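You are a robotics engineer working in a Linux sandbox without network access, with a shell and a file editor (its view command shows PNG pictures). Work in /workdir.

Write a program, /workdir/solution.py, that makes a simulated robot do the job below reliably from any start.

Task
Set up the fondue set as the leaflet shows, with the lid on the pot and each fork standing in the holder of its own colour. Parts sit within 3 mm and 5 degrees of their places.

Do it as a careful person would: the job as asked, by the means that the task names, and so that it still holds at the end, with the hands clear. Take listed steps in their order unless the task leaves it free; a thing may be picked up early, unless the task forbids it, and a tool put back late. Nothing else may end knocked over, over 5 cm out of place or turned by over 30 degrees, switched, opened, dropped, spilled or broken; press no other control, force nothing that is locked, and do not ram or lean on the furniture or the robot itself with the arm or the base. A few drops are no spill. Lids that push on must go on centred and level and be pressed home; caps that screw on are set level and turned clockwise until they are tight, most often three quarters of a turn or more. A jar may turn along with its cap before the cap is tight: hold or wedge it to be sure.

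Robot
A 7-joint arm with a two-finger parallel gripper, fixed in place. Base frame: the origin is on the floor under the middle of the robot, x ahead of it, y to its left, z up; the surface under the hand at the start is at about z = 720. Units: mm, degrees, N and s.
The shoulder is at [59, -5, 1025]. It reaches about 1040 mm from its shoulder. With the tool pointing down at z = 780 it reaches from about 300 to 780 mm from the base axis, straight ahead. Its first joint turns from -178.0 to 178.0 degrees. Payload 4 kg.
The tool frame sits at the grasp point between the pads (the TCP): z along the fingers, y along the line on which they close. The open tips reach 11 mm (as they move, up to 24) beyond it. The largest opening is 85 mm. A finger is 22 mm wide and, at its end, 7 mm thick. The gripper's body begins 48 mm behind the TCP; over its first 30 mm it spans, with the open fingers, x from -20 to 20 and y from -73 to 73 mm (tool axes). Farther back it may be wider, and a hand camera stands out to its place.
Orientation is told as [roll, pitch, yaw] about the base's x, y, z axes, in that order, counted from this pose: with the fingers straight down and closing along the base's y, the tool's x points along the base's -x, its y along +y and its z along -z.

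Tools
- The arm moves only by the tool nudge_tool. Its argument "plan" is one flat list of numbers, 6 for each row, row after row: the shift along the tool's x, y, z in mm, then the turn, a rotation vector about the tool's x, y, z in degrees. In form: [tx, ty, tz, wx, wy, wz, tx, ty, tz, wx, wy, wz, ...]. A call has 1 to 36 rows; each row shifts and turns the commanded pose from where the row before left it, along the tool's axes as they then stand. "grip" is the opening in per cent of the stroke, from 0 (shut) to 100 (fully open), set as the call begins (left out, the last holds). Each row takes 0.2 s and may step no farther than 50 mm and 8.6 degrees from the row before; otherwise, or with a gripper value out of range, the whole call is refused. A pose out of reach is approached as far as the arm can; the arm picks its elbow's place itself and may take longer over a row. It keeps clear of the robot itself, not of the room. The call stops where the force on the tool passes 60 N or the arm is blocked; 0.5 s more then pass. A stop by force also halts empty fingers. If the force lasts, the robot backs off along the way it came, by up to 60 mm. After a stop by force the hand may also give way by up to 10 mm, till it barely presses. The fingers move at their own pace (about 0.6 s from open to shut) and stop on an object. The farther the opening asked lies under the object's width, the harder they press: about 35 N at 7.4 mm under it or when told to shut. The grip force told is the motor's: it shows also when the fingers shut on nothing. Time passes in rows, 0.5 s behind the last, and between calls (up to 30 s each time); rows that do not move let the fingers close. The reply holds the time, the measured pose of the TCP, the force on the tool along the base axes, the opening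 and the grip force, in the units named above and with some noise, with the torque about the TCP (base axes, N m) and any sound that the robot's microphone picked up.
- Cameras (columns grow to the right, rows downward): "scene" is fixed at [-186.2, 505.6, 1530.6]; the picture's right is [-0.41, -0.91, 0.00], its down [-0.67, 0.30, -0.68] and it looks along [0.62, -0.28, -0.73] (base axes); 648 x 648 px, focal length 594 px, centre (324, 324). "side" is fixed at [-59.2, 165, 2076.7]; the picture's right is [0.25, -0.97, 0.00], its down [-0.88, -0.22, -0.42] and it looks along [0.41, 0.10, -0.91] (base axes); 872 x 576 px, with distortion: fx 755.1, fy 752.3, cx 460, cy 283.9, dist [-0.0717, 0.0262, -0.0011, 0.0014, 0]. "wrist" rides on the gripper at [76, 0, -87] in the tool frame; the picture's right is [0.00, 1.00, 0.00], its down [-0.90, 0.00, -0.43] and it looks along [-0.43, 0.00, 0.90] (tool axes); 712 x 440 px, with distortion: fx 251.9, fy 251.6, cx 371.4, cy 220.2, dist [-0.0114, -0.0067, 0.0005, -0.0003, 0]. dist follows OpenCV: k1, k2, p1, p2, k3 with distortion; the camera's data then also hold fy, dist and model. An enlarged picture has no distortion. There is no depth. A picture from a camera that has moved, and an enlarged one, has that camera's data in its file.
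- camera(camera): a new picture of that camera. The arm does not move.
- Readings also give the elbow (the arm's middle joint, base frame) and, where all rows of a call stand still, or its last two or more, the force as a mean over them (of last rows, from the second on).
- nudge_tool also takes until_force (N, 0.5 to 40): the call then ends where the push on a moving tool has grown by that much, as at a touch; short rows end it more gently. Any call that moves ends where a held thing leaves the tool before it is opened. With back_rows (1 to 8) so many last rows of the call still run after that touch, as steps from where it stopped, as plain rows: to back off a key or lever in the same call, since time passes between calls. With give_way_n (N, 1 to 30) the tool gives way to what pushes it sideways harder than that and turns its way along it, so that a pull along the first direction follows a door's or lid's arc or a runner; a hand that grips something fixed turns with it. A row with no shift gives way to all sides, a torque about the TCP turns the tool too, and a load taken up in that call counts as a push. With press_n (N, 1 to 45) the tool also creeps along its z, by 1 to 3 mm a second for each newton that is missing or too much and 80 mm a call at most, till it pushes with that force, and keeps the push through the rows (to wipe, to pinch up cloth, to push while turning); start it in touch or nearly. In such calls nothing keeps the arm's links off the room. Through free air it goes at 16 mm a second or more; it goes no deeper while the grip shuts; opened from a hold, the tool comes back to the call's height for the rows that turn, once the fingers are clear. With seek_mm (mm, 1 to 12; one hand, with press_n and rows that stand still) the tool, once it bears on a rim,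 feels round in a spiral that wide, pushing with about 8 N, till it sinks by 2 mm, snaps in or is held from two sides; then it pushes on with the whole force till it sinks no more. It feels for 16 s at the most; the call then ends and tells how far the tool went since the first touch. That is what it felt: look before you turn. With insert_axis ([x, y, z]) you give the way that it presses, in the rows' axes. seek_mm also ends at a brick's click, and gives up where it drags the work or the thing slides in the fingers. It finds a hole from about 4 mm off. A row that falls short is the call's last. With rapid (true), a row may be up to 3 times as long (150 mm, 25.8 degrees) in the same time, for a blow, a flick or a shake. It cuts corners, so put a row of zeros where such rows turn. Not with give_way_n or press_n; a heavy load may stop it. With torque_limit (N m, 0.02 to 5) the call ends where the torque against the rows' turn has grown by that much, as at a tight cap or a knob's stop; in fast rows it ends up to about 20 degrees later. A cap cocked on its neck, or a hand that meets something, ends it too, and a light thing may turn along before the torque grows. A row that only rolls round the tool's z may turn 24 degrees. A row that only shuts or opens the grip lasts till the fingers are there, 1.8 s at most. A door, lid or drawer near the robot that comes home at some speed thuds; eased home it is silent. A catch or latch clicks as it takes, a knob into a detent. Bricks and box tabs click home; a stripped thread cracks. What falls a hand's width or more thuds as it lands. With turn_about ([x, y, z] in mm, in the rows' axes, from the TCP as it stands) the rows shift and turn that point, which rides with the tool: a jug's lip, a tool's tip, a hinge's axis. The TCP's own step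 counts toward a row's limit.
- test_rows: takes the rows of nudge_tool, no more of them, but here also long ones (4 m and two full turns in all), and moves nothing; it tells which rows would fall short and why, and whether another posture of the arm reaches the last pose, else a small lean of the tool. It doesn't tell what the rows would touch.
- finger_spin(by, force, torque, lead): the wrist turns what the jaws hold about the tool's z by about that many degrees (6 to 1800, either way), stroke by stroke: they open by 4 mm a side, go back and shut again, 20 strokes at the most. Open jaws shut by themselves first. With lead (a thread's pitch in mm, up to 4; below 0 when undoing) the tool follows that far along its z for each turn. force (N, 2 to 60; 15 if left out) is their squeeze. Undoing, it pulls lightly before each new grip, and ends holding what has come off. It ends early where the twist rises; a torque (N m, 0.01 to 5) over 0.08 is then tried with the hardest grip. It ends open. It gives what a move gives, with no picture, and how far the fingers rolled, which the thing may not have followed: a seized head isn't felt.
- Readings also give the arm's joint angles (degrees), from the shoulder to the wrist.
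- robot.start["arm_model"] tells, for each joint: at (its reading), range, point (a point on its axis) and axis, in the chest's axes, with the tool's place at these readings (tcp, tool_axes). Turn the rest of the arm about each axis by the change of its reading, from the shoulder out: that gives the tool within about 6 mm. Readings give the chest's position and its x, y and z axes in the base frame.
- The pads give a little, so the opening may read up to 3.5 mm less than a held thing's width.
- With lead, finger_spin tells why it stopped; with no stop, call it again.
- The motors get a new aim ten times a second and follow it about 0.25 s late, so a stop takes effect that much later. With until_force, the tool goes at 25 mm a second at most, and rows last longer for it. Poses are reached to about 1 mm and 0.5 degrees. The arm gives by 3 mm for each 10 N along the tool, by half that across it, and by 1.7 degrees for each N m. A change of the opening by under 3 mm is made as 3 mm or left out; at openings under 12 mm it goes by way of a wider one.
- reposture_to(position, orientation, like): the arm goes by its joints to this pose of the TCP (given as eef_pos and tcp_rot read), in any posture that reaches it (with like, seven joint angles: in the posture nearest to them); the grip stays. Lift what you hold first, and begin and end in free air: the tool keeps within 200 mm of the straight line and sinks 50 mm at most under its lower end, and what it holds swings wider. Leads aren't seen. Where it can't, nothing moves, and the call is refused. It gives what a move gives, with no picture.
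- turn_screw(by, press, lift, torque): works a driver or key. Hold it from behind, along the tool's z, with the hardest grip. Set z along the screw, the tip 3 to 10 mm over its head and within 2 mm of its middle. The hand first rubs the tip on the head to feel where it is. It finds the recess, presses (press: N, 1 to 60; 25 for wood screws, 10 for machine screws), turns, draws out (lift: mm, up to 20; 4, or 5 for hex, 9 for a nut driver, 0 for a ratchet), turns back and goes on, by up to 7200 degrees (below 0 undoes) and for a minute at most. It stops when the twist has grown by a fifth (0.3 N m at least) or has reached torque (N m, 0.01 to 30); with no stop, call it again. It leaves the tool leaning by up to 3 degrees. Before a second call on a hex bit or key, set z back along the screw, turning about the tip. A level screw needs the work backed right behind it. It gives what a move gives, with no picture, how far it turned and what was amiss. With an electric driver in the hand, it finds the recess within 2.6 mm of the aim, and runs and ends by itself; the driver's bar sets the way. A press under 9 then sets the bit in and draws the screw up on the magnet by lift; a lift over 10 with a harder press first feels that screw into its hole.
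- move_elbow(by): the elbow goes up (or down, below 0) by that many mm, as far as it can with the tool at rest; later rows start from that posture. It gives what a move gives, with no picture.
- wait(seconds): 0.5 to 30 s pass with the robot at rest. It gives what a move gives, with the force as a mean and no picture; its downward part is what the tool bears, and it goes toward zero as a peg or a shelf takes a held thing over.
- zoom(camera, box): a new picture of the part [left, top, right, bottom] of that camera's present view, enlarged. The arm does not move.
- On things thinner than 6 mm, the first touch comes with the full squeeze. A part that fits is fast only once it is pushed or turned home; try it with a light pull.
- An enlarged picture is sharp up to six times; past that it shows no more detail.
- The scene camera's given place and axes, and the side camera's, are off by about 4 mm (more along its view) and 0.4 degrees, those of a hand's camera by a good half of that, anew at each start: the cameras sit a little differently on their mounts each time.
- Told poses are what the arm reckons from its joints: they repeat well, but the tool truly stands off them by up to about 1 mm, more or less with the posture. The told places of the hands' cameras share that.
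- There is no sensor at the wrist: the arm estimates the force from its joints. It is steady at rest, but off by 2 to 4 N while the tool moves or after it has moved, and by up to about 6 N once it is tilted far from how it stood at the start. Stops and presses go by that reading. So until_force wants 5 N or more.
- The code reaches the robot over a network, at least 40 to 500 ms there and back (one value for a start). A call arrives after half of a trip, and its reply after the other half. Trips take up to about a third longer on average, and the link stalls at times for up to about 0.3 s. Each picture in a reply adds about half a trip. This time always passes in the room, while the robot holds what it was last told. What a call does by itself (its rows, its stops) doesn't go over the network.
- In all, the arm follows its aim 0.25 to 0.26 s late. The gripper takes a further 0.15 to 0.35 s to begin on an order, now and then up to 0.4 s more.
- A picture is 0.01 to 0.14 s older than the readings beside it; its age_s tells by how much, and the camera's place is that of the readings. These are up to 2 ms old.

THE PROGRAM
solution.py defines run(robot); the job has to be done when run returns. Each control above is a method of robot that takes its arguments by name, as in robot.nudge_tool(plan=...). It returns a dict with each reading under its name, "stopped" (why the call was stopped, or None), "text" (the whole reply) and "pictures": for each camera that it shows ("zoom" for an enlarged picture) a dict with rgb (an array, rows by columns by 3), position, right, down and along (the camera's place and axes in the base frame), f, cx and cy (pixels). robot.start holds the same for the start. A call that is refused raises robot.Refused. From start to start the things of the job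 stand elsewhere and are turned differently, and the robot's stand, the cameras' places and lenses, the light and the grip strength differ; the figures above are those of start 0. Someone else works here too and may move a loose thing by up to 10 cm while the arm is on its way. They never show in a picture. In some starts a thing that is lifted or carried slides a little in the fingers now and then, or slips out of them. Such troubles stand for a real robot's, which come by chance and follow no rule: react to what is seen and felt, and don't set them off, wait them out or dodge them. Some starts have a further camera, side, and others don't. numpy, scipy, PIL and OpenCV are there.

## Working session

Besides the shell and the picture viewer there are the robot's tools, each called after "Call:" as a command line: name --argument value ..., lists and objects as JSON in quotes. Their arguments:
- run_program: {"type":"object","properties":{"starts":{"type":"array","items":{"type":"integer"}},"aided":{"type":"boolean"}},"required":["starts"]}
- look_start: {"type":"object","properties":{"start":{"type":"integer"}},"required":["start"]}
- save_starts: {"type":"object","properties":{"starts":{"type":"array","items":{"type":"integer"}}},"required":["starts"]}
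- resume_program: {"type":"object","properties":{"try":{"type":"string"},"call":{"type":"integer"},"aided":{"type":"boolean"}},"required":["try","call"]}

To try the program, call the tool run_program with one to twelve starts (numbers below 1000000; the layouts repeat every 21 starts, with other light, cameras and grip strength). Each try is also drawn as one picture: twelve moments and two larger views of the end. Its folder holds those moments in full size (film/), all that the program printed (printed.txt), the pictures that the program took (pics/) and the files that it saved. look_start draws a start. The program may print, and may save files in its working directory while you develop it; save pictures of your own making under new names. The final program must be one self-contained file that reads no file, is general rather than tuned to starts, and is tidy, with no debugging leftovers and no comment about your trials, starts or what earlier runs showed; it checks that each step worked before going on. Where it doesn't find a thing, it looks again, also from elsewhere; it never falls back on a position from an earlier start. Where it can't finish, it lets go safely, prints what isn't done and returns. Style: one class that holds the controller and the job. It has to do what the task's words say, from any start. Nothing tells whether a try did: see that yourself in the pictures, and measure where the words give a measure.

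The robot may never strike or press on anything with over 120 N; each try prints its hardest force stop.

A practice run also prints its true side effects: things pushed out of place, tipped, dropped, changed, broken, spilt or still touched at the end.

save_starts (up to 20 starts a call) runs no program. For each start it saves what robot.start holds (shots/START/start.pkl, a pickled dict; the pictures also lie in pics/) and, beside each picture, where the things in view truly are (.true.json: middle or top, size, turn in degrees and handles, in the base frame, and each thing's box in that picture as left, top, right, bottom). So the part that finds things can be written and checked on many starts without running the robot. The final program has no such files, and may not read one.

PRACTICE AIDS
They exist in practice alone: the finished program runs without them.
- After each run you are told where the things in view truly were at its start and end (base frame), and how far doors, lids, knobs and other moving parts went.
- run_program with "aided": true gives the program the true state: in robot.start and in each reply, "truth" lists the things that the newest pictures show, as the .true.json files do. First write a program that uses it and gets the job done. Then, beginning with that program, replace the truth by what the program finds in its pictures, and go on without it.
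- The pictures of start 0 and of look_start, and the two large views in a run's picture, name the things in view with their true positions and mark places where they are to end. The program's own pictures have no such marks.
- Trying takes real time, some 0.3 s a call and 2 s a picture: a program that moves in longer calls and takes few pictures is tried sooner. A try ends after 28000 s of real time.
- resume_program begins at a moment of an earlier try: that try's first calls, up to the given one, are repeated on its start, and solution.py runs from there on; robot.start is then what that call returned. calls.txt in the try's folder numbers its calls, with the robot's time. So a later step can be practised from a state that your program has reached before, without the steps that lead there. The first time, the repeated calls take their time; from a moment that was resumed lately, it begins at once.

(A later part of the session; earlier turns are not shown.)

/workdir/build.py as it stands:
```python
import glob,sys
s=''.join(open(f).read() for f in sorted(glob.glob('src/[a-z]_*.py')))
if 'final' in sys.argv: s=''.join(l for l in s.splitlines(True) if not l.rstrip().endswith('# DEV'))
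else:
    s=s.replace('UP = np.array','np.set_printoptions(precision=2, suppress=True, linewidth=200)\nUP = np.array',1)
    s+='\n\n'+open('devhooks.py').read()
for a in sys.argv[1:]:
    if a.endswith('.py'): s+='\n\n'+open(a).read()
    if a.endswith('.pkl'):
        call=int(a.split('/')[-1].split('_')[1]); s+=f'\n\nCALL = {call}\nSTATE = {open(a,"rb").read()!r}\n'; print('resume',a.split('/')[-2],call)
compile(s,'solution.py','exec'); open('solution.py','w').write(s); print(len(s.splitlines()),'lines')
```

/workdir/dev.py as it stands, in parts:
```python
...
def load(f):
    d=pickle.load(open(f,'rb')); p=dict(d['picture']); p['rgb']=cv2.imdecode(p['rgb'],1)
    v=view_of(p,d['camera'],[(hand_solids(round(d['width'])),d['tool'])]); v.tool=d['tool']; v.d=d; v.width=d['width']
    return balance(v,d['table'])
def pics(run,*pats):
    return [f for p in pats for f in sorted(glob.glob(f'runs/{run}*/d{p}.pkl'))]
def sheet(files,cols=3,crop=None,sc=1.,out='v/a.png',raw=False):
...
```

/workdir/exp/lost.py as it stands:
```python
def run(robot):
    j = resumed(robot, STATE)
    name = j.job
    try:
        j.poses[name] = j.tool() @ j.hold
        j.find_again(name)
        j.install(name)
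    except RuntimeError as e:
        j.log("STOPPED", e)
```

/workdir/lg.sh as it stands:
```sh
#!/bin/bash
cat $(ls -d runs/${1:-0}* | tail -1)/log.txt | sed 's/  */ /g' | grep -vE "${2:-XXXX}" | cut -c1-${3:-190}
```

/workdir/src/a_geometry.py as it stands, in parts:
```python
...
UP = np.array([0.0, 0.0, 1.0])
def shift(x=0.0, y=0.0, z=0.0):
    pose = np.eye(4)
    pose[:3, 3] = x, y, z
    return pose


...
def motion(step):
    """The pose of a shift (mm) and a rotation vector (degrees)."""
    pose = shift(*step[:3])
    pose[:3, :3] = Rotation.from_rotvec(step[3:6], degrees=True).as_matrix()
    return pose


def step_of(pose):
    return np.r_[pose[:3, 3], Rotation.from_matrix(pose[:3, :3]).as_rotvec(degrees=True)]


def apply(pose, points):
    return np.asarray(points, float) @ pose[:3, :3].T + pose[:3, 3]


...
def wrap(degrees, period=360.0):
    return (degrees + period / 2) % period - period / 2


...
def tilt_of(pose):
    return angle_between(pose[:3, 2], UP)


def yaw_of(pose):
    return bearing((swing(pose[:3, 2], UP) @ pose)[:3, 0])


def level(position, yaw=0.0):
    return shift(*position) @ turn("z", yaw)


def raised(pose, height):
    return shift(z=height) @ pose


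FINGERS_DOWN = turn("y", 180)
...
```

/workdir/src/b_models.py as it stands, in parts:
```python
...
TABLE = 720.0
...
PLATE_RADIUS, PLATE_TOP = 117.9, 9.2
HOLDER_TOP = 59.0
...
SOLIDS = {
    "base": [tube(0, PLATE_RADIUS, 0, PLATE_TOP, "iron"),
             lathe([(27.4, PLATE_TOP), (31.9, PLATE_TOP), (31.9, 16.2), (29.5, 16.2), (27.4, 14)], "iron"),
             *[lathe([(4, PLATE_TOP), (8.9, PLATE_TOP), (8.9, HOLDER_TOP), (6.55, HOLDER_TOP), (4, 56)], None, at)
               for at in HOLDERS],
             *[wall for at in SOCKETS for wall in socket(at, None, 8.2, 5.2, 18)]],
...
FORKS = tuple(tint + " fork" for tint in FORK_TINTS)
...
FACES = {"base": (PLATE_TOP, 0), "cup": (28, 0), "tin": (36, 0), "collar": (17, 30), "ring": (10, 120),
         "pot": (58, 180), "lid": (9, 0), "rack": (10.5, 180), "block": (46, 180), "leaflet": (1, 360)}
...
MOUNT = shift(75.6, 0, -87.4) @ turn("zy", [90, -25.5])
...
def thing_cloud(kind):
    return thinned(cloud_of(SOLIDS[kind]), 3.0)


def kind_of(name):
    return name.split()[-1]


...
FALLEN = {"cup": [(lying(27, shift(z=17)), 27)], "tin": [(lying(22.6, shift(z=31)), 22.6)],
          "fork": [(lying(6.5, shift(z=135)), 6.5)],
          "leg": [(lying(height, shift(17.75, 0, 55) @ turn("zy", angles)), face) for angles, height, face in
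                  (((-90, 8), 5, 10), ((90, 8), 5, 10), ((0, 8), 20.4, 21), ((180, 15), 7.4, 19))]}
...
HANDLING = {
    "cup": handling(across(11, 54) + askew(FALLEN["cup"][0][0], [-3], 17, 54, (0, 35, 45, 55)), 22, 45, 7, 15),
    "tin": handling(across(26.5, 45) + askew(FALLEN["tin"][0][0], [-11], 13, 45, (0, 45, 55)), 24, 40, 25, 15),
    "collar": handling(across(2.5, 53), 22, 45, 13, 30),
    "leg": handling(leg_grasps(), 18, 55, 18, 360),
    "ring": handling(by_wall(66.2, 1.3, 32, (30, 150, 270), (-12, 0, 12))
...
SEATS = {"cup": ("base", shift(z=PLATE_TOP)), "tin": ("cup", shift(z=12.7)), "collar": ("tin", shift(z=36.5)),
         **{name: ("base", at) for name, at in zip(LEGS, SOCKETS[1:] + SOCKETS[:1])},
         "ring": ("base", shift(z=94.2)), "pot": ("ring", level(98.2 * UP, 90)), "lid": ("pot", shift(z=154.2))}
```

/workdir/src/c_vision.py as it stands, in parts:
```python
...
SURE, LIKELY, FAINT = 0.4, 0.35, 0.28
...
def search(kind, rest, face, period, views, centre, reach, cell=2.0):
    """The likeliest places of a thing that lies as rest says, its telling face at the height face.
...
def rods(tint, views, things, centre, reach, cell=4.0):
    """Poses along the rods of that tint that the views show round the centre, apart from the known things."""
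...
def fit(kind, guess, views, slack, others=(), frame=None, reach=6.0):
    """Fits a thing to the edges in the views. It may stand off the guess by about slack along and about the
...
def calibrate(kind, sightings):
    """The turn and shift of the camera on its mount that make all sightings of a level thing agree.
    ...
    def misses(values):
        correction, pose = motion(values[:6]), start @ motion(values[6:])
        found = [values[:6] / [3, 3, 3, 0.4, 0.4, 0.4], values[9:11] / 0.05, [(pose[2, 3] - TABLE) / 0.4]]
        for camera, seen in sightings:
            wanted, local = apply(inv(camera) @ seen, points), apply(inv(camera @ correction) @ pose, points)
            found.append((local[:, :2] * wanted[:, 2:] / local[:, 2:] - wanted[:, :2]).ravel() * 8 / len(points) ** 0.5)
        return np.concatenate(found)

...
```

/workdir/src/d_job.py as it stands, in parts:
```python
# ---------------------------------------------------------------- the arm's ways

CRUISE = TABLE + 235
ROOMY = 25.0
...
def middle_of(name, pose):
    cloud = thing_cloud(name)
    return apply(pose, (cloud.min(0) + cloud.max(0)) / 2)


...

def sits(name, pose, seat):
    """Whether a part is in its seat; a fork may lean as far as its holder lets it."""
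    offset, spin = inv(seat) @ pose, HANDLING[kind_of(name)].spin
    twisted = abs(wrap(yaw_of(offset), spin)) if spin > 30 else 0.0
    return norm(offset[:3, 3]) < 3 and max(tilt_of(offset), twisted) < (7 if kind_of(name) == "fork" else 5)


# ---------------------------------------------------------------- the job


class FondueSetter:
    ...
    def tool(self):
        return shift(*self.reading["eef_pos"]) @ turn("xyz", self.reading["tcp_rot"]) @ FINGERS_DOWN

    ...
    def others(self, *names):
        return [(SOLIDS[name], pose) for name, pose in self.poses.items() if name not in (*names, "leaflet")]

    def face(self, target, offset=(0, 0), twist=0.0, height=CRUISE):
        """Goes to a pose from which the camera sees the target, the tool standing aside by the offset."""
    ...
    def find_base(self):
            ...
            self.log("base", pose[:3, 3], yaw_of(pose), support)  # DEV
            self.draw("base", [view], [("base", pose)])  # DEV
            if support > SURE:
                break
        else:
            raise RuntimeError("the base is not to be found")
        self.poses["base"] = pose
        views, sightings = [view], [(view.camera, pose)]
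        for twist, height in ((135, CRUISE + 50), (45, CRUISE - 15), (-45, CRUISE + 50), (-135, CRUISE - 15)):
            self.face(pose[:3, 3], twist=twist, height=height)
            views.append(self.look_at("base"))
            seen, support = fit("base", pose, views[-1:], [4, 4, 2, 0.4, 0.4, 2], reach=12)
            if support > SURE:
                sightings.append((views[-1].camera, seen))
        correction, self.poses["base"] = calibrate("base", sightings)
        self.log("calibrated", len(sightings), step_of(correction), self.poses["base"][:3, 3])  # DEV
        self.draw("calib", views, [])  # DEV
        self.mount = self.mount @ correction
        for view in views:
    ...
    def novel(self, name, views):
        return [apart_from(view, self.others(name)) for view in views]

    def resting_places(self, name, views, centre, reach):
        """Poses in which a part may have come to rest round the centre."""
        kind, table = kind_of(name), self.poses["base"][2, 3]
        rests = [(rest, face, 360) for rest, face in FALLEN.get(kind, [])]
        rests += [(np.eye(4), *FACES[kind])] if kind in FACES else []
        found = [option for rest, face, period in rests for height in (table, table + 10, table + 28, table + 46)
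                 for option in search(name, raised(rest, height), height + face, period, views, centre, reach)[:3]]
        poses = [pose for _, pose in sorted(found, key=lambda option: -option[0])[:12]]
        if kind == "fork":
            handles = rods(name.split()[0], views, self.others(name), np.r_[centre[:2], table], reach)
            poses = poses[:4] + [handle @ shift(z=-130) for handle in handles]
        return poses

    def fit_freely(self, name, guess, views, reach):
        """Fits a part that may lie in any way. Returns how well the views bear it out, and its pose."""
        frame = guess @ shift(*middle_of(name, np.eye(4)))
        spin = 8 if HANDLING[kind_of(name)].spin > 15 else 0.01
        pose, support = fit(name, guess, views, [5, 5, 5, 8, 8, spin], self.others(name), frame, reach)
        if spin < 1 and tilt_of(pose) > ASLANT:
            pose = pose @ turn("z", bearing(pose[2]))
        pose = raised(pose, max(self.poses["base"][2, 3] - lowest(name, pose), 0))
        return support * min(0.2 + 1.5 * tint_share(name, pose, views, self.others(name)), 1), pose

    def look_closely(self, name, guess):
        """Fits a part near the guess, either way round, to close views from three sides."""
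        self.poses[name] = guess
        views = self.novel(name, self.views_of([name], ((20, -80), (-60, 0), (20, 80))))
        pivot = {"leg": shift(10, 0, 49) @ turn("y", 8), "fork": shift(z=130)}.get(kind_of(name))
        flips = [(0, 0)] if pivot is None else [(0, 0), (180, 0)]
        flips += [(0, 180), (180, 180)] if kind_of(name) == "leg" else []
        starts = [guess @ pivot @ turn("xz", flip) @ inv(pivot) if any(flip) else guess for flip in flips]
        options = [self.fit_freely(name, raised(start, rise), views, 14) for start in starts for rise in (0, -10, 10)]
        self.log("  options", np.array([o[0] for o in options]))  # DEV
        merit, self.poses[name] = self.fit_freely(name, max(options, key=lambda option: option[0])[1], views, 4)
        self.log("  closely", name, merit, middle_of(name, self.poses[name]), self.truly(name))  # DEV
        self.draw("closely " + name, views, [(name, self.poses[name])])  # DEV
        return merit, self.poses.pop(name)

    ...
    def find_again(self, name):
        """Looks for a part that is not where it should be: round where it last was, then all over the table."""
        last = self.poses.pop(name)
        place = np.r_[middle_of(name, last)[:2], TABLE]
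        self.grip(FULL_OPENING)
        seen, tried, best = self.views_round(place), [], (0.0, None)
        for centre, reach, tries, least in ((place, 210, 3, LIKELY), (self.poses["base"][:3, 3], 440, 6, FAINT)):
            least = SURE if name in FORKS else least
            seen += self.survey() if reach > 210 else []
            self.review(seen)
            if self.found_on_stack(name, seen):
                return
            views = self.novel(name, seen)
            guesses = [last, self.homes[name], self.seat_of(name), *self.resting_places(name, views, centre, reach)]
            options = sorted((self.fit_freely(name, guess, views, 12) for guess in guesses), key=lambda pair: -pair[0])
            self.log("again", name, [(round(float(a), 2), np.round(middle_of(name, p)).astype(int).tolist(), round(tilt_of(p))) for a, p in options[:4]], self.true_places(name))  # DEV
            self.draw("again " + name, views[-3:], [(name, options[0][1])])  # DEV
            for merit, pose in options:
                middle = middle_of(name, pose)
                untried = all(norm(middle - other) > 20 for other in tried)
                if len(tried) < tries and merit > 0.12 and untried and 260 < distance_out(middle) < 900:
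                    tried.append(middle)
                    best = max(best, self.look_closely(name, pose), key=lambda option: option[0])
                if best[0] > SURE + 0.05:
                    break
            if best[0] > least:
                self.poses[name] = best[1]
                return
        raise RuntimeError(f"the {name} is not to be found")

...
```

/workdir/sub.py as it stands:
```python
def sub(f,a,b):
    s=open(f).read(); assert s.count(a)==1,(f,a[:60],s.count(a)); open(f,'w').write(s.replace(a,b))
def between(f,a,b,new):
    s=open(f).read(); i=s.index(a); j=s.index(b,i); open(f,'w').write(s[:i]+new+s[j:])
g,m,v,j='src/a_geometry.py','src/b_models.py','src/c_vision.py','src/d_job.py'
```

View /workdir/v/a.png

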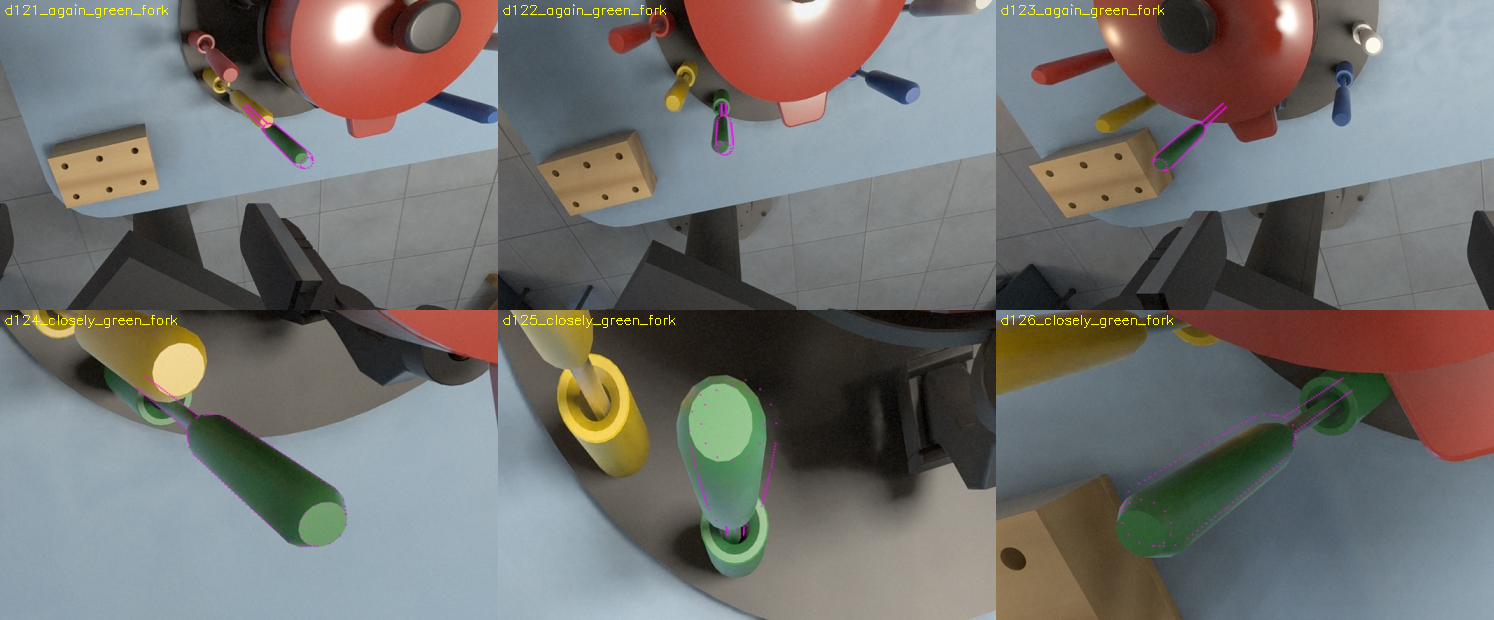

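```bash
cd /workdir && for d in runs/034*; do echo $d $(grep calibrated $d/log.txt | sed 's/  */ /g' | cut -d' ' -f4-) '|' $(grep "fit base" $d/log.txt | tr -d '[]' | awk '{s+=$5*$5+$6*$6; n++} END{print sqrt(s/(n+1e-9))}') '|' $(grep -B8 -E "all well|ASTRAY" $d/log.txt | grep " fit " | tail -7 | awk '{print $NF}' | tr '\n' ' '); done; grep "fit base" runs/034_start107/log.txt | sed 's/  */ /g'; cat runs/034_start107/joints.txt | tail -22
```

```text
runs/034_start100 calibrated 5 [ 0.68 1.98 -1.68 0. -0.1 0.18] [477.33 244.98 719.97] | 0 |
runs/034_start101 calibrated 5 [-1.69 -1.86 0.67 -0.03 0.19 -0. ] [548.99 245.74 720.06] | 0.690507 | 0.63 0.78 0.65 0.78 0.71 0.65 0.76
runs/034_start102 calibrated 5 [ 0.34 -0.3 1.29 0.23 0.06 -0.19] [527.43 240.48 720.02] | 1.17534 | 0.44 0.65 0.51 0.54 0.55 0.61 0.69
runs/034_start103 calibrated 5 [-1.72 -3.73 -1. -0.21 0.02 -0.08] [550.02 244.78 720. ] | 0.805605 | 0.54 0.73 0.61 0.61 0.59 0.73 0.76
runs/034_start105 calibrated 5 [ 2.12 2.58 -1.28 0.03 -0.01 0.02] [478.64 316.67 719.96] | 0.323543 | 0.57 0.76 0.65 0.67 0.78 0.72 0.64
runs/034_start106 calibrated 5 [ 3.08 0.47 -1.28 -0.01 0.09 -0.05] [514.1 351.88 719.96] | 0.593386 | 0.67 0.82 0.71 0.74 0.78 0.82 0.73
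runs/034_start107 calibrated 5 [ 1.16 0.23 2.25 -0.19 0.2 -0.54] [534.12 247.11 720.04] | 2.24944 | 0.43 0.51 0.68 0.52 0.53 0.55 0.51
runs/034_start108 calibrated 5 [ 0.71 -0.51 4.61 0.01 -0.07 -0.14] [479.02 316.23 720.05] | 0.341311 | 0.69 0.82 0.67 0.7 0.79 0.75 0.79
runs/034_start109 calibrated 5 [-1.52 -0.87 -1.85 0.11 -0.15 0.01] [534.57 342.15 719.99] | 0.476557 | 0.66 0.8 0.71 0.76 0.75 0.74 0.73
runs/034_start110 calibrated 5 [-1.17 -0.84 2.77 -0.14 0.26 0.06] [545.88 202.5 720.05] | 0.544439 | 0.62 0.78 0.68 0.69 0.73 0.7 0.83
runs/034_start111 calibrated 5 [-0.26 -2.83 0.25 -0.05 0.1 -0.47] [470.67 224.66 720.03] | 0.417987 | 0.62 0.79 0.66 0.7 0.73 0.77 0.67
runs/034_start112 calibrated 5 [ 0.26 -0.95 0.18 -0.27 0.14 -0.29] [479.1 316.24 719.99] | 0.525776 | 0.6 0.75 0.65 0.71 0.71 0.72 0.63
 104.5 #47 fit base [ 0.4 -1.35 0.25 0.07 0.05 -0.04] support 0.7
 130.2 #64 fit base [ 0.21 1.23 -0.4 -0.01 0.03 0.01] support 0.71
 160.8 #82 fit base [ 0.04 -0.16 0. 0. -0. 0.07] support 0.76
 192.1 #101 fit base [ 0.17 -1.52 0.16 -0.1 -0.04 -0.08] support 0.81
 222.1 #120 fit base [ 0.3 3.79 -0.2 0. -0.01 0.08] support 0.76
 254.5 #138 fit base [-3.05 -1.98 -0.64 -0.01 0.03 -0.03] support 0.72
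 288.9 #156 fit base [ 3.1 0.45 0.32 0.05 0.06 -0.04] support 0.68
 321.6 #174 fit base [-0.97 -1.44 0.47 -0.02 -0. -0.05] support 0.8
 352.7 #192 fit base [ 0.31 0.93 -0.01 0. 0.04 0.01] support 0.85
 380.7 #210 fit base [-1.25 0.45 -0.19 0.02 -0.02 0.09] support 0.76
 413.7 #228 fit base [ 0.65 -1.32 0.12 -0.01 -0. 0.12] support 0.8
 446.5 #246 fit base [-0.25 2.61 -0.3 -0.05 0.01 -0.2 ] support 0.68
 481.4 #264 fit base [-1.15 -2.42 -0.32 -0. -0.11 0.07] support 0.63
 518.1 #282 fit base [ 1.84 -0.68 0.74 0.04 0.04 -0.03] support 0.69
 549.0 #300 fit base [-0.63 2.51 -0.37 -0.01 0.05 -0.01] support 0.73
253 [78.4, 11.5, 24.7, 116.9, -5.6, 48.6, -93.0] [ 12. 116.  48.]
260 [43.2, 33.7, 43.6, 83.9, -23.6, 72.6, -114.4] [29. 83. 68.]
271 [63.9, 17.1, 1.0, 108.2, 1.6, 50.4, -16.5] [ 17. 108.  50.]
278 [25.2, 39.9, 14.7, 64.4, -9.6, 76.9, -9.2] [40. 63. 77.]
289 [58.6, 13.3, -7.6, 113.9, 4.3, 49.4, -6.0] [ 13. 114.  49.]
296 [33.9, 25.1, -3.6, 89.4, 1.9, 65.2, 39.4] [25. 89. 66.]
306 [45.2, 29.6, 7.8, 84.2, -4.2, 66.6, -9.2] [30. 84. 66.]
308 [21.6, 29.7, 11.0, 84.3, -5.8, 66.7, 17.8] [30. 84. 66.]
311 [51.7, 25.6, 7.1, 77.1, -3.3, 77.3, -12.1] [26. 76. 77.]
313 [37.2, 26.8, 8.6, 73.0, -3.1, 95.5, 3.3] [27. 73. 95.]
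315 [22.9, 26.1, 10.0, 76.6, -4.4, 77.7, 19.2] [26. 76. 77.]
317 [47.4, 21.1, 6.6, 98.2, -2.7, 60.8, -7.7] [21. 98. 61.]
319 [39.1, 10.3, 8.4, 113.5, -1.7, 56.3, 2.0] [ 11. 113.  56.]
321 [28.6, 21.0, 10.6, 98.4, -4.2, 61.0, 15.1] [21. 98. 61.]
323 [47.5, 8.9, 1.7, 116.2, 4.7, 40.3, -17.5] [  9. 116.  40.]
325 [36.1, 8.7, 4.8, 115.2, -0.5, 56.2, 1.1] [  9. 115.  56.]
327 [27.6, 8.8, 12.1, 116.6, -9.5, 40.8, 22.8] [  9. 116.  40.]
329 [11.8, 13.0, 27.0, 79.3, -6.5, 84.0, 6.4] [13. 78. 84.]
331 [22.9, 8.3, 18.4, 89.5, -4.2, 57.3, 3.7] [ 9. 89. 58.]
333 [36.8, 13.0, 12.7, 78.3, -3.3, 84.2, 3.0] [13. 78. 84.]
335 [48.8, 8.7, 1.8, 88.6, -0.6, 57.9, 1.0] [ 9. 89. 58.]
337 [58.6, 13.2, -6.3, 78.1, 1.4, 83.8, -1.4] [13. 78. 84.]
```

```bash
cd /workdir && cat > t27.py <<'E'
from dev import *
import sys
for run in sys.argv[1:]:
    cal=[load(f) for f in pics(run,'*calib')]; later=[load(f) for f in pics(run,'*_base')[1:]]
    base=cal[0].d['poses']['base']; mount=inv(cal[0].tool)@later[0].camera if 0 else inv(later[0].tool)@later[0].camera
    print(run,'used',step_of(inv(MOUNT)@mount))
    S=[]
    for k,v in enumerate(cal+later):
        v.camera=v.tool@mount
        o=[(SOLIDS[n],p) for n,p in v.d['poses'].items() if n not in('base','leaflet')]
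        p,s=fit('base',base,[v],[4,4,2,.4,.4,2],o,reach=9); S.append((v.camera,p))
        d=(p-base)[:3,3]
        print(k,'yaw',round(yaw_of(v.tool@FINGERS_DOWN)),'z',round(v.tool[2,3]),'d',d,'in tool',d@v.tool[:3,:3],step_of(inv(base)@p)[3:],round(s,2),v.d['picture'].get('age_s'))
    for sel in (S[:5],S,S[5:]):
        c,p=calibrate('base',sel); print(step_of(c),p[:3,3])
sheet(pics(sys.argv[1],'001*','*calib'),3,sc=.7)
E
python3 t27.py 034_start107 034_start102
```

```text
034_start107 used [ 1.16  0.23  2.25 -0.19  0.2  -0.54]
0 yaw -152 z 1015 d [-0.02 -0.26 -0.16] in tool [-0.13  0.22  0.16] [ 0.05  0.16 -0.02] 0.73 0.039
1 yaw -17 z 1005 d [-0.17 -0.06  0.17] in tool [ 0.14 -0.1  -0.17] [-0.24 -0.09  0.05] 0.8 0.032
2 yaw -107 z 940 d [0.06 0.11 0.03] in tool [ 0.13  0.02 -0.03] [-0.08  0.24 -0.08] 0.75 0.03
3 yaw 163 z 1004 d [ 0.04  0.04 -0.02] in tool [ 0.03 -0.05  0.02] [ 0.08  0.08 -0.01] 0.76 0.046
4 yaw 73 z 940 d [0.08 0.11 0.08] in tool [-0.13 -0.04 -0.08] [-0.   -0.08 -0.01] 0.79 0.041
5 yaw 167 z 791 d [-0.63 -1.29  0.23] in tool [-0.37  1.4  -0.15] [ 0.12  0.1  -0.07] 0.7 0.026
6 yaw -147 z 828 d [ 0.4  -0.55 -0.2 ] in tool [0.04 0.67 0.2 ] [ 0.06  0.16 -0.08] 0.71 0.049
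7 yaw -163 z 814 d [ 0.3  -0.65 -0.14] in tool [0.1  0.7  0.14] [0.08 0.06 0.04] 0.76 0.039
8 yaw 167 z 865 d [-0.6  -1.89  0.04] in tool [-0.14  1.97 -0.09] [-0.27  0.04 -0.11] 0.81 0.053
9 yaw -73 z 866 d [ 2.19  0.69 -0.25] in tool [-0.07  2.3   0.25] [-0.04 -0.02  0.07] 0.76 0.041
10 yaw 48 z 839 d [-1.45  1.27 -0.99] in tool [-0.3   1.93  0.95] [-0.12  0.12  0.02] 0.72 0.049
11 yaw -163 z 872 d [ 1.32 -0.58 -0.36] in tool [1.08 0.95 0.37] [ 0.1   0.42 -0.22] 0.7 0.052
12 yaw -153 z 901 d [-0.53 -0.87  0.08] in tool [-0.86  0.54 -0.1 ] [-0.06  0.12 -0.08] 0.8 0.034
13 yaw -147 z 948 d [ 0.4  -0.43 -0.33] in tool [0.1  0.58 0.33] [ 0.04  0.36 -0.16] 0.85 0.037
14 yaw -178 z 953 d [-0.33  0.74 -0.42] in tool [-0.3  -0.75  0.43] [ 0.09  0.07 -0.05] 0.76 0.041
15 yaw -73 z 953 d [-0.68 -0.61 -0.02] in tool [-0.38 -0.84  0.02] [-0.04  0.14  0.11] 0.8 0.032
16 yaw -42 z 954 d [ 0.91  1.49 -0.49] in tool [0.34 1.71 0.49] [-0.13  0.13 -0.02] 0.68 0.047
17 yaw 62 z 952 d [-1.57  0.29 -0.65] in tool [0.47 1.52 0.66] [-0.1  -0.15 -0.02] 0.64 0.023
18 yaw -178 z 953 d [-0.68 -1.33  0.21] in tool [-0.73  1.3  -0.2 ] [0.08 0.07 0.05] 0.69 0.037
19 yaw -103 z 954 d [ 0.49  1.06 -0.38] in tool [1.14 0.24 0.38] [-0.01  0.23 -0.05] 0.73 0.05
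[-0.14 -0.03  0.04 -0.    0.13 -0.34] [534.13 247.12 720.01]
[-0.6  -0.05 -0.25 -0.03 -0.12  0.68] [534.06 247.08 720.04]
[-0.67 -0.03 -0.22 -0.02 -0.11  0.68] [534.04 247.08 719.99]
034_start102 used [ 0.34 -0.3   1.29  0.23  0.06 -0.19]
0 yaw -152 z 1015 d [-0.15 -0.17  0.  ] in tool [-0.22  0.08 -0.  ] [ 0.03  0.11 -0.01] 0.64 0.096
1 yaw -18 z 1005 d [-0.14  0.06  0.08] in tool [ 0.15  0.02 -0.08] [-0.16 -0.15  0.08] 0.73 0.075
2 yaw -108 z 940 d [ 0.09 -0.01 -0.25] in tool [0.02 0.08 0.25] [ 0.02  0.06 -0.07] 0.68 0.093
3 yaw 162 z 1005 d [0.15 0.03 0.38] in tool [ 0.14 -0.08 -0.38] [ 0.04 -0.   -0.01] 0.7 0.079
4 yaw 72 z 939 d [ 0.1   0.03 -0.04] in tool [-0.06 -0.09  0.04] [-0.01 -0.07 -0.01] 0.73 0.098
5 yaw 162 z 791 d [-0.2  -0.26 -0.08] in tool [-0.09  0.31  0.11] [ 0.08 -0.05 -0.1 ] 0.63 0.102
6 yaw 177 z 827 d [ 0.33 -0.32  0.35] in tool [ 0.34  0.31 -0.35] [ 0.11 -0.11  0.  ] 0.67 0.089
7 yaw -168 z 816 d [-0.16  0.56  0.92] in tool [-0.22 -0.58 -0.89] [0.14 0.   0.02] 0.65 0.1
8 yaw 162 z 866 d [-0.46 -0.94 -0.08] in tool [-0.17  1.03  0.02] [-0.38  0.12 -0.27] 0.76 0.076
9 yaw -78 z 865 d [ 0.88  0.36 -0.75] in tool [-0.1   0.93  0.76] [ 0.08 -0.08  0.13] 0.67 0.078
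10 yaw 133 z 834 d [-1.24 -0.14  0.3 ] in tool [-0.37  0.95 -0.78] [-0.31 -0.06 -0.02] 0.66 0.099
11 yaw 132 z 835 d [-0.93  0.31 -0.  ] in tool [-0.67  0.48 -0.53] [-0.28 -0.06 -0.06] 0.66 0.093
12 yaw 131 z 836 d [-1.36  0.47  0.61] in tool [-0.6   0.67 -1.28] [-0.31 -0.1  -0.04] 0.67 0.096
13 yaw 72 z 874 d [-0.26 -0.07  0.4 ] in tool [ 0.15  0.23 -0.4 ] [ 0.   -0.16 -0.03] 0.77 0.099
14 yaw -129 z 904 d [ 0.11 -0.07  0.54] in tool [ 0.02  0.12 -0.54] [-0.05  0.14 -0.2 ] 0.7 0.091
15 yaw -153 z 948 d [ 0.47 -0.03 -0.89] in tool [0.41 0.24 0.89] [-0.22  0.29 -0.4 ] 0.78 0.082
16 yaw -3 z 954 d [-0.09  1.43  0.29] in tool [ 0.15  1.42 -0.29] [-0.15 -0.06 -0.02] 0.69 0.087
17 yaw -92 z 966 d [ 0.32  0.16 -2.14] in tool [-1.37  0.29  1.65] [ 0.11 -0.06 -0.07] 0.8 0.07
18 yaw -48 z 952 d [ 0.3   0.74 -0.18] in tool [0.35 0.72 0.17] [-0.02  0.12 -0.  ] 0.65 0.092
19 yaw -122 z 964 d [ 0.27 -0.94 -0.89] in tool [-1.09  0.72  0.2 ] [-0.1  -0.36 -0.04] 0.73 0.085
20 yaw 162 z 953 d [-0.86 -0.55 -0.32] in tool [-0.66  0.79  0.33] [-0.11  0.05 -0.  ] 0.64 0.101
21 yaw -153 z 953 d [0.11 0.71 0.32] in tool [ 0.42 -0.58 -0.33] [ 0.12  0.24 -0.01] 0.7 0.094
[-0.01  0.04  0.04  0.01  0.05 -0.15] [527.43 240.48 720.  ]
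[ 0.13 -0.27  0.5  -0.01 -0.14  0.35] [527.37 240.65 719.53]
[ 0.01 -0.21  0.53 -0.   -0.12  0.35] [527.34 240.73 719.51]
```

View /workdir/v/a.png

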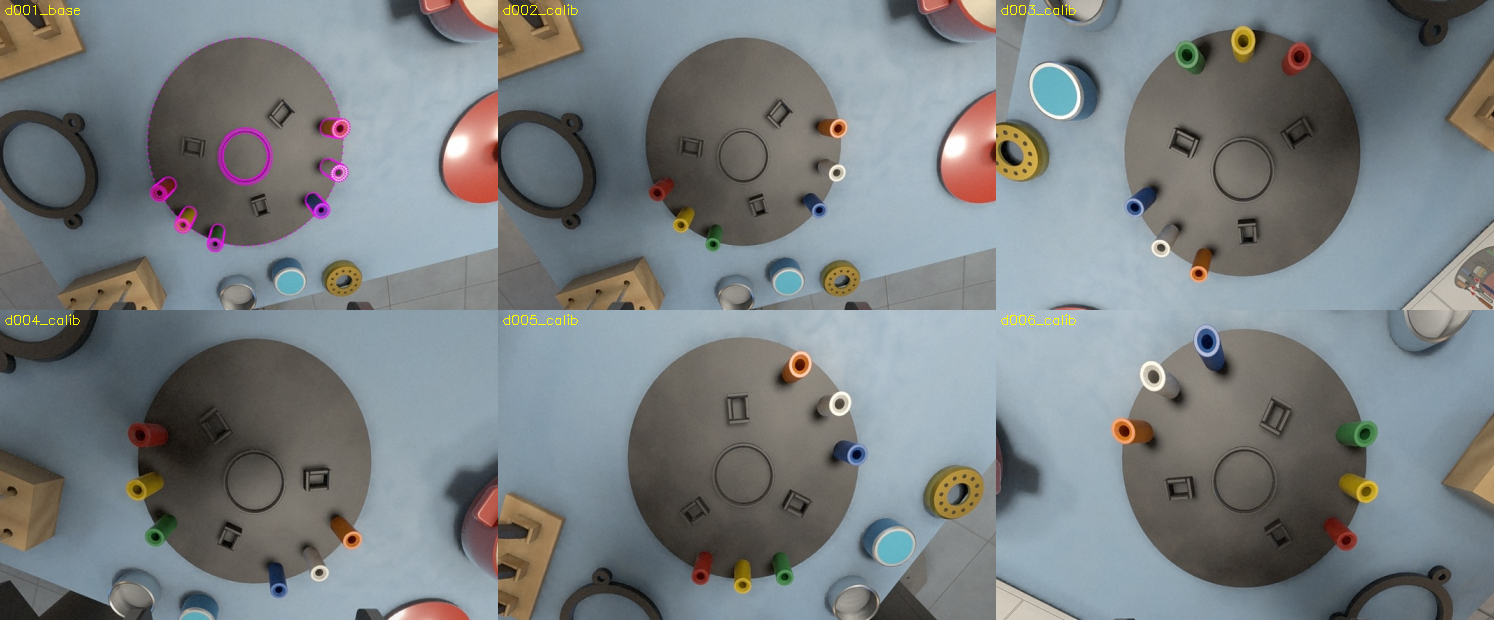

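```bash
cd /workdir && cat > t28.py <<'E'
from dev import *
import sys
from multiprocessing import Pool
def sight(run):
    run=run[5:]
    cal=[load(f) for f in pics(run,'*calib')]; later=[load(f) for f in pics(run,'*_base')[1:]]
    if len(later)<12: return None
    base=cal[0].d['poses']['base']; mount=inv(later[0].tool)@later[0].camera; S=[]
    for k,v in enumerate(cal+later):
        v.camera=v.tool@mount
        o=[(SOLIDS[n],p) for n,p in v.d['poses'].items() if n not in('base','leaflet')]
        p,s=fit('base',base,[v],[4,4,2,.4,.4,2],o,reach=9)
        S.append((v.tool@MOUNT, v.tool@MOUNT@inv(v.camera)@p))
    return run,len(cal),S
def cal(sightings,ps,pr,w):
    points = thing_cloud('base')[::40]; first = sightings[0][1]; start = level(first[:3, 3], yaw_of(first))
    def misses(values):
        correction, pose = motion(values[:6]), start @ motion(values[6:])
        found = [values[:6] / [ps,ps,ps,pr,pr,pr], values[9:11] / 0.05, [(pose[2, 3] - TABLE) / 0.4]]
        for camera, seen in sightings:
            wanted, local = apply(inv(camera) @ seen, points), apply(inv(camera @ correction) @ pose, points)
            found.append((local[:, :2] * wanted[:, 2:] / local[:, 2:] - wanted[:, :2]).ravel() * w / len(points) ** 0.5)
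        return np.concatenate(found)
    x=least_squares(misses, np.zeros(12)).x
    return motion(x[:6]), start @ motion(x[6:])
if __name__=='__main__':
  with Pool(8) as P: R=[r for r in P.map(sight,sorted(sum((glob.glob(f'runs/{a}_*') for a in sys.argv[1:]),[]))) if r]
  print('reference',*[np.round(step_of(cal(S,3,.4,4)[0])[3:],2) for _,_,S in R])
  for ps,pr,w in ((3,.4,8),(2.5,.25,8),(2.5,.25,4),(2.5,.25,2.5),(2.5,.15,2.5),(2.5,.15,1.5)):
    e=[]
    for run,n,S in R:
        c,b=cal(S[:n],ps,pr,w)
        e.append(np.sqrt(np.mean([norm((cam@c@inv(cam)@seen-b)[:3,3])**2 for cam,seen in S[n:]])))
    print(ps,pr,w,np.round(np.mean(e),2),np.round(np.sort(e)[::-1][:8],2))
E
OMP_NUM_THREADS=1 python3 t28.py 027 034
```

```text
reference [ 0.18 -0.08  0.02] [ 0.03  0.13 -0.17] [0.01 0.12 0.12] [-0.14  0.05 -0.12] [-0.06  0.11 -0.09] [ 0.23 -0.02 -0.21] [ 0.08  0.27 -0.04] [ 0.09  0.16 -0.07] [-0.16  0.01 -0.16] [-0.17 -0.35  0.08] [-0.25 -0.05  0.03] [-0.04 -0.02 -0.07] [ 0.22 -0.08  0.17] [-0.08 -0.06 -0.29] [-0.06  0.06  0.12] [0.04 0.04 0.04] [-0.21  0.08  0.14] [-0.03 -0.   -0.15] [ 0.26 -0.07  0.  ] [-0.13  0.18  0.22] [ 0.06  0.05 -0.34] [-0.27  0.13 -0.22]
3 0.4 8 0.71 [1.47 1.14 0.86 0.81 0.79 0.78 0.76 0.75]
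2.5 0.25 8 0.67 [1.03 1.01 0.86 0.79 0.75 0.73 0.73 0.73]
2.5 0.25 4 0.65 [0.94 0.87 0.77 0.76 0.73 0.72 0.71 0.69]
2.5 0.25 2.5 0.66 [0.95 0.9  0.8  0.79 0.76 0.71 0.68 0.68]
2.5 0.15 2.5 0.69 [0.97 0.93 0.81 0.81 0.78 0.77 0.72 0.71]
2.5 0.15 1.5 0.76 [1.1  1.04 1.01 0.9  0.87 0.82 0.79 0.78]
```

```bash
cd /workdir && python3 - <<'E'
from sub import *
sub(v,'values[:6] / [3, 3, 3, 0.4, 0.4, 0.4]','values[:6] / [2.5, 2.5, 2.5, 0.2, 0.2, 0.2]')
sub(v,'.ravel() * 8 / len(points) ** 0.5)','.ravel() * 4 / len(points) ** 0.5)')
sub(j,'''        for twist, height in ((135, CRUISE + 50), (45, CRUISE - 15), (-45, CRUISE + 50), (-135, CRUISE - 15)):
            self.face(pose[:3, 3], twist=twist, height=height)
''','''        for twist, aside, rise in ((135, 100, 50), (45, 80, -15), (-45, -100, 50), (-135, -80, -15)):
            self.face(pose[:3, 3], (0, aside), twist, CRUISE + rise)
''')
between(j,'def sits(','\n\n# ------','''def sits(name, pose, seat):
    """Whether a part is in its seat; a fork may lean as far as the mouth of its holder lets it."""
    offset, spin = inv(seat) @ pose, HANDLING[kind_of(name)].spin
    if name in FORKS:
        mouth = (HOLDER_TOP - PLATE_TOP) * UP
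        return norm(apply(offset, mouth) - mouth) < 4 and tilt_of(offset) < 7
    twisted = abs(wrap(yaw_of(offset), spin)) if spin > 30 else 0.0
    return norm(offset[:3, 3]) < 3 and max(tilt_of(offset), twisted) < 5
''')
E
cat > t29.py <<'E'
from dev import *
exec(''.join(l for l in open('src/d_job.py') if not l.rstrip().endswith('# DEV')))
def mk(poses):
    J=FondueSetter.__new__(FondueSetter); J.poses=dict(poses); J.seats=dict(SEATS); J.done=[]; return J
name='cup'
for pats,c,r in ((('01[89]*','020*'),(212,213,720),210),(('02[123]*',),(187,267,720),60),(('02[456]*',),(190,273,720),60)):
    vs=[load(f) for f in pics('034_start100',*pats)]; J=mk(vs[0].d['poses']); J.poses.pop(name,0); table=J.poses['base'][2,3]
    for tag,vv in (('novel',J.novel(name,vs)),('plain',vs)):
        t=time.time()
        print(tag,'stand',[(round(float(s),2),np.round(p[:2,3]).tolist(),round(float(J.fit_freely(name,p,vv,12)[0]),2)) for s,p in search(name,shift(z=table),table+28,0,vv,np.array(c),r)[:3]])
        print('   lying',[(round(float(s),2),np.round(middle_of(name,p)[:2]).tolist()) for s,p in search(name,raised(FALLEN[name][0][0],table),table+27,360,vv,np.array(c),r)[:3]])
        print('   rp',[(round(float(m),2),np.round(middle_of(name,q)).tolist(),round(tilt_of(q))) for m,q in sorted((J.fit_freely(name,p,vv,12) for p in J.resting_places(name,vv,np.array(c),r)),key=lambda o:-o[0])[:3]],time.time()-t)
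E
python3 t29.py
```

```text
novel stand [(0.42, [190.0, 263.0], 0.41), (0.25, [82.0, 11.0], 0.2), (0.24, [290.0, 189.0], 0.11)]
   lying [(0.52, [189.0, 267.0]), (0.49, [149.0, 243.0]), (0.48, [23.0, 64.0])]
   rp [(0.21, [195.0, 277.0, 758.0], 88), (0.18, [148.0, 240.0, 747.0], 91), (0.18, [190.0, 269.0, 748.0], 86)] 3.081345319747925
plain stand [(0.48, [286.0, 169.0], 0.33), (0.45, [188.0, 265.0], 0.49), (0.25, [82.0, 11.0], 0.2)]
   lying [(0.6, [189.0, 265.0]), (0.59, [282.0, 170.0]), (0.59, [254.0, 289.0])]
   rp [(0.34, [262.0, 283.0, 747.0], 88), (0.24, [196.0, 277.0, 758.0], 87), (0.21, [258.0, 304.0, 778.0], 89)] 3.0723345279693604
novel stand [(0.56, [189.0, 263.0], 0.58), (0.12, [139.0, 219.0], 0.14), (0.09, [165.0, 217.0], 0.11)]
   lying [(0.59, [188.0, 264.0]), (0.38, [162.0, 310.0]), (0.36, [155.0, 221.0])]
   rp [(0.58, [189.0, 264.0, 735.0], 0), (0.58, [189.0, 264.0, 735.0], 0), (0.24, [192.0, 272.0, 774.0], 107)] 2.4755098819732666
plain stand [(0.58, [189.0, 263.0], 0.61), (0.14, [141.0, 219.0], 0.15), (0.1, [175.0, 323.0], 0.08)]
   lying [(0.61, [189.0, 263.0]), (0.38, [164.0, 312.0]), (0.37, [239.0, 260.0])]
   rp [(0.61, [189.0, 264.0, 735.0], 0), (0.61, [189.0, 264.0, 735.0], 0), (0.34, [251.0, 312.0, 774.0], 82)] 2.326809883117676
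novel stand [(0.53, [188.0, 263.0], 0.56), (0.13, [142.0, 231.0], 0.11), (0.1, [184.0, 289.0], 0.17)]
   lying [(0.56, [190.0, 265.0]), (0.45, [155.0, 301.0]), (0.37, [237.0, 248.0])]
   rp [(0.57, [189.0, 264.0, 735.0], 0), (0.56, [189.0, 264.0, 735.0], 0), (0.24, [192.0, 273.0, 773.0], 105)] 2.5208017826080322
plain stand [(0.53, [188.0, 263.0], 0.59), (0.14, [210.0, 277.0], 0.09), (0.14, [144.0, 223.0], 0.16)]
   lying [(0.61, [190.0, 265.0]), (0.43, [156.0, 301.0]), (0.38, [237.0, 248.0])]
   rp [(0.59, [189.0, 264.0, 735.0], 0), (0.59, [189.0, 264.0, 735.0], 0), (0.28, [187.0, 263.0, 750.0], 111)] 2.6198737621307373
```

```bash
cd /workdir && python3 - <<'E'
from sub import *
between(j,'    def resting_places(','    def fit_freely(','''    def resting_places(self, name, views, centre, reach):
        """Poses in which a part may have come to rest round the centre: on the table or on other things."""
        kind, table = kind_of(name), self.poses["base"][2, 3]

        def likeliest(rests, count):
            found = [option for rest, face, period in rests for height in table + np.array([0, 10, 28, 46])
                     for option in search(name, raised(rest, height), height + face, period, views, centre, reach)[:3]]
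            return [pose for _, pose in sorted(found, key=lambda option: -option[0])[:count]]

        poses = likeliest([(rest, face, 360) for rest, face in FALLEN.get(kind, [])], 4 if kind == "fork" else 12)
        if kind in FACES:
            poses += likeliest([(np.eye(4), *FACES[kind])], 12)
        if kind == "fork":
            handles = rods(name.split()[0], views, self.others(name), np.r_[centre[:2], table], reach)
            poses += [handle @ shift(z=-130) for handle in handles]
        return poses

''')
sub(j,'''        """Fits a part near the guess, either way round, to close views from three sides."""''','''        """Fits a part near the guess, either way round or resting otherwise, to close views from three sides."""''')
sub(j,'''        options = [self.fit_freely(name, raised(start, rise), views, 14) for start in starts for rise in (0, -10, 10)]
''','''        starts = [raised(start, rise) for start in starts for rise in (0, -10, 10)]
        starts += self.resting_places(name, views, middle_of(name, guess), 70)
        options = [self.fit_freely(name, start, views, 14) for start in starts]
''')
sub(j,'((place, 210, 3, LIKELY), (self.poses["base"][:3, 3], 440, 6, FAINT))','((place, 210, 4, LIKELY), (self.poses["base"][:3, 3], 440, 10, FAINT))')
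E
ls runs/034_start100/state*; sed -i 's/j.poses\[name\] = j.tool() @ j.hold/j.poses[name] = j.tool() @ j.hold if j.hold is not None else j.poses[name]/' exp/lost.py; python3 build.py exp/lost.py runs/034_start100/state_37_lost_cup.pkl
```

```text
runs/034_start100/state_34_try_cup.pkl
runs/034_start100/state_37_lost_cup.pkl
resume 034_start100 37
1764 lines
```

Call:
resume_program --try "034_start100" --call 37 --aided true

```text
start 100: the program ran to its end; ended at 112 s after 15 calls; force stops 0; side effects: none; picture: runs/035_start100/film.png
truly, at the start (base frame, mm): fondue stand base middle [479.0, 245.0, 749.0], turned -45.0 degrees; burner cup middle [212.0, 213.0, 734.0], turned -33.0 degrees; fuel tin middle [290.0, 177.0, 738.0], turned 21.0 degrees; flame collar middle [496.0, 22.0, 728.0], turned -18.0 degrees; bowed leg middle [444.0, 571.0, 781.0], turned 42.0 degrees; bowed leg middle [479.0, 532.0, 781.0], turned 42.0 degrees; bowed leg middle [513.0, 494.0, 781.0], turned 42.0 degrees; pot ring middle [342.0, 413.0, 725.0], turned -23.0 degrees; fondue pot middle [790.0, 67.0, 751.0], turned -19.0 degrees; pot lid middle [607.0, -59.0, 740.0], turned -35.0 degrees; red fondue fork middle [254.0, 338.0, 808.0], turned -45.0 degrees; yellow fondue fork middle [192.0, 338.0, 808.0], turned -45.0 degrees; green fondue fork middle [284.0, 308.0, 808.0], turned -45.0 degrees; blue fondue fork middle [222.0, 307.0, 808.0], turned -45.0 degrees; white fondue fork middle [253.0, 277.0, 808.0], turned -45.0 degrees; orange fondue fork middle [223.0, 369.0, 808.0], turned -45.0 degrees
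truly, at the end (base frame, mm): fondue stand base middle [479.0, 245.0, 749.0], turned -45.0 degrees; burner cup middle [190.0, 265.0, 734.0], turned -34.0 degrees; fuel tin middle [290.0, 177.0, 738.0], turned 21.0 degrees; flame collar middle [496.0, 22.0, 728.0], turned -18.0 degrees; bowed leg middle [444.0, 571.0, 781.0], turned 42.0 degrees; bowed leg middle [479.0, 532.0, 781.0], turned 42.0 degrees; bowed leg middle [513.0, 494.0, 781.0], turned 42.0 degrees; pot ring middle [342.0, 413.0, 725.0], turned -23.0 degrees; fondue pot middle [790.0, 67.0, 751.0], turned -19.0 degrees; pot lid middle [607.0, -59.0, 740.0], turned -35.0 degrees; red fondue fork middle [254.0, 338.0, 808.0], turned -45.0 degrees; yellow fondue fork middle [192.0, 338.0, 808.0], turned -45.0 degrees; green fondue fork middle [284.0, 308.0, 808.0], turned -45.0 degrees; blue fondue fork middle [222.0, 307.0, 808.0], turned -45.0 degrees; white fondue fork middle [253.0, 277.0, 808.0], turned -45.0 degrees; orange fondue fork middle [223.0, 369.0, 808.0], turned -45.0 degrees
```

```bash
cd /workdir && ./lg.sh 035
```

```text
 100.0 #46 on stack cup 0.0
 100.0 #46 again cup [(0.43, [189, 265, 736], 1), (0.42, [189, 265, 736], 1), (0.32, [188, 270, 747], 13), (0.22, [88, 5, 743], 24)] [([190.0, 265.0, 734.0], 0)]
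 112.3 #52 options [0.59 0.59 0.59 0.25 0.19 0.19 0.25 0.12 0.06 0.06 0.06 0.07 0.08 0.07 0.12 0.59 0.59 0.59 0.15 0.14 0.05 0.14 0.12 0.09 0.05 0.18 0.05]
 112.3 #52 closely cup 0.59 [189.21 264.38 734.93] TRUE-mine [ 0.8 0.6 -0.9] tilt 0/0.3
 112.3 #52 STOPPED the cup lies where the fingers cannot get at it
```

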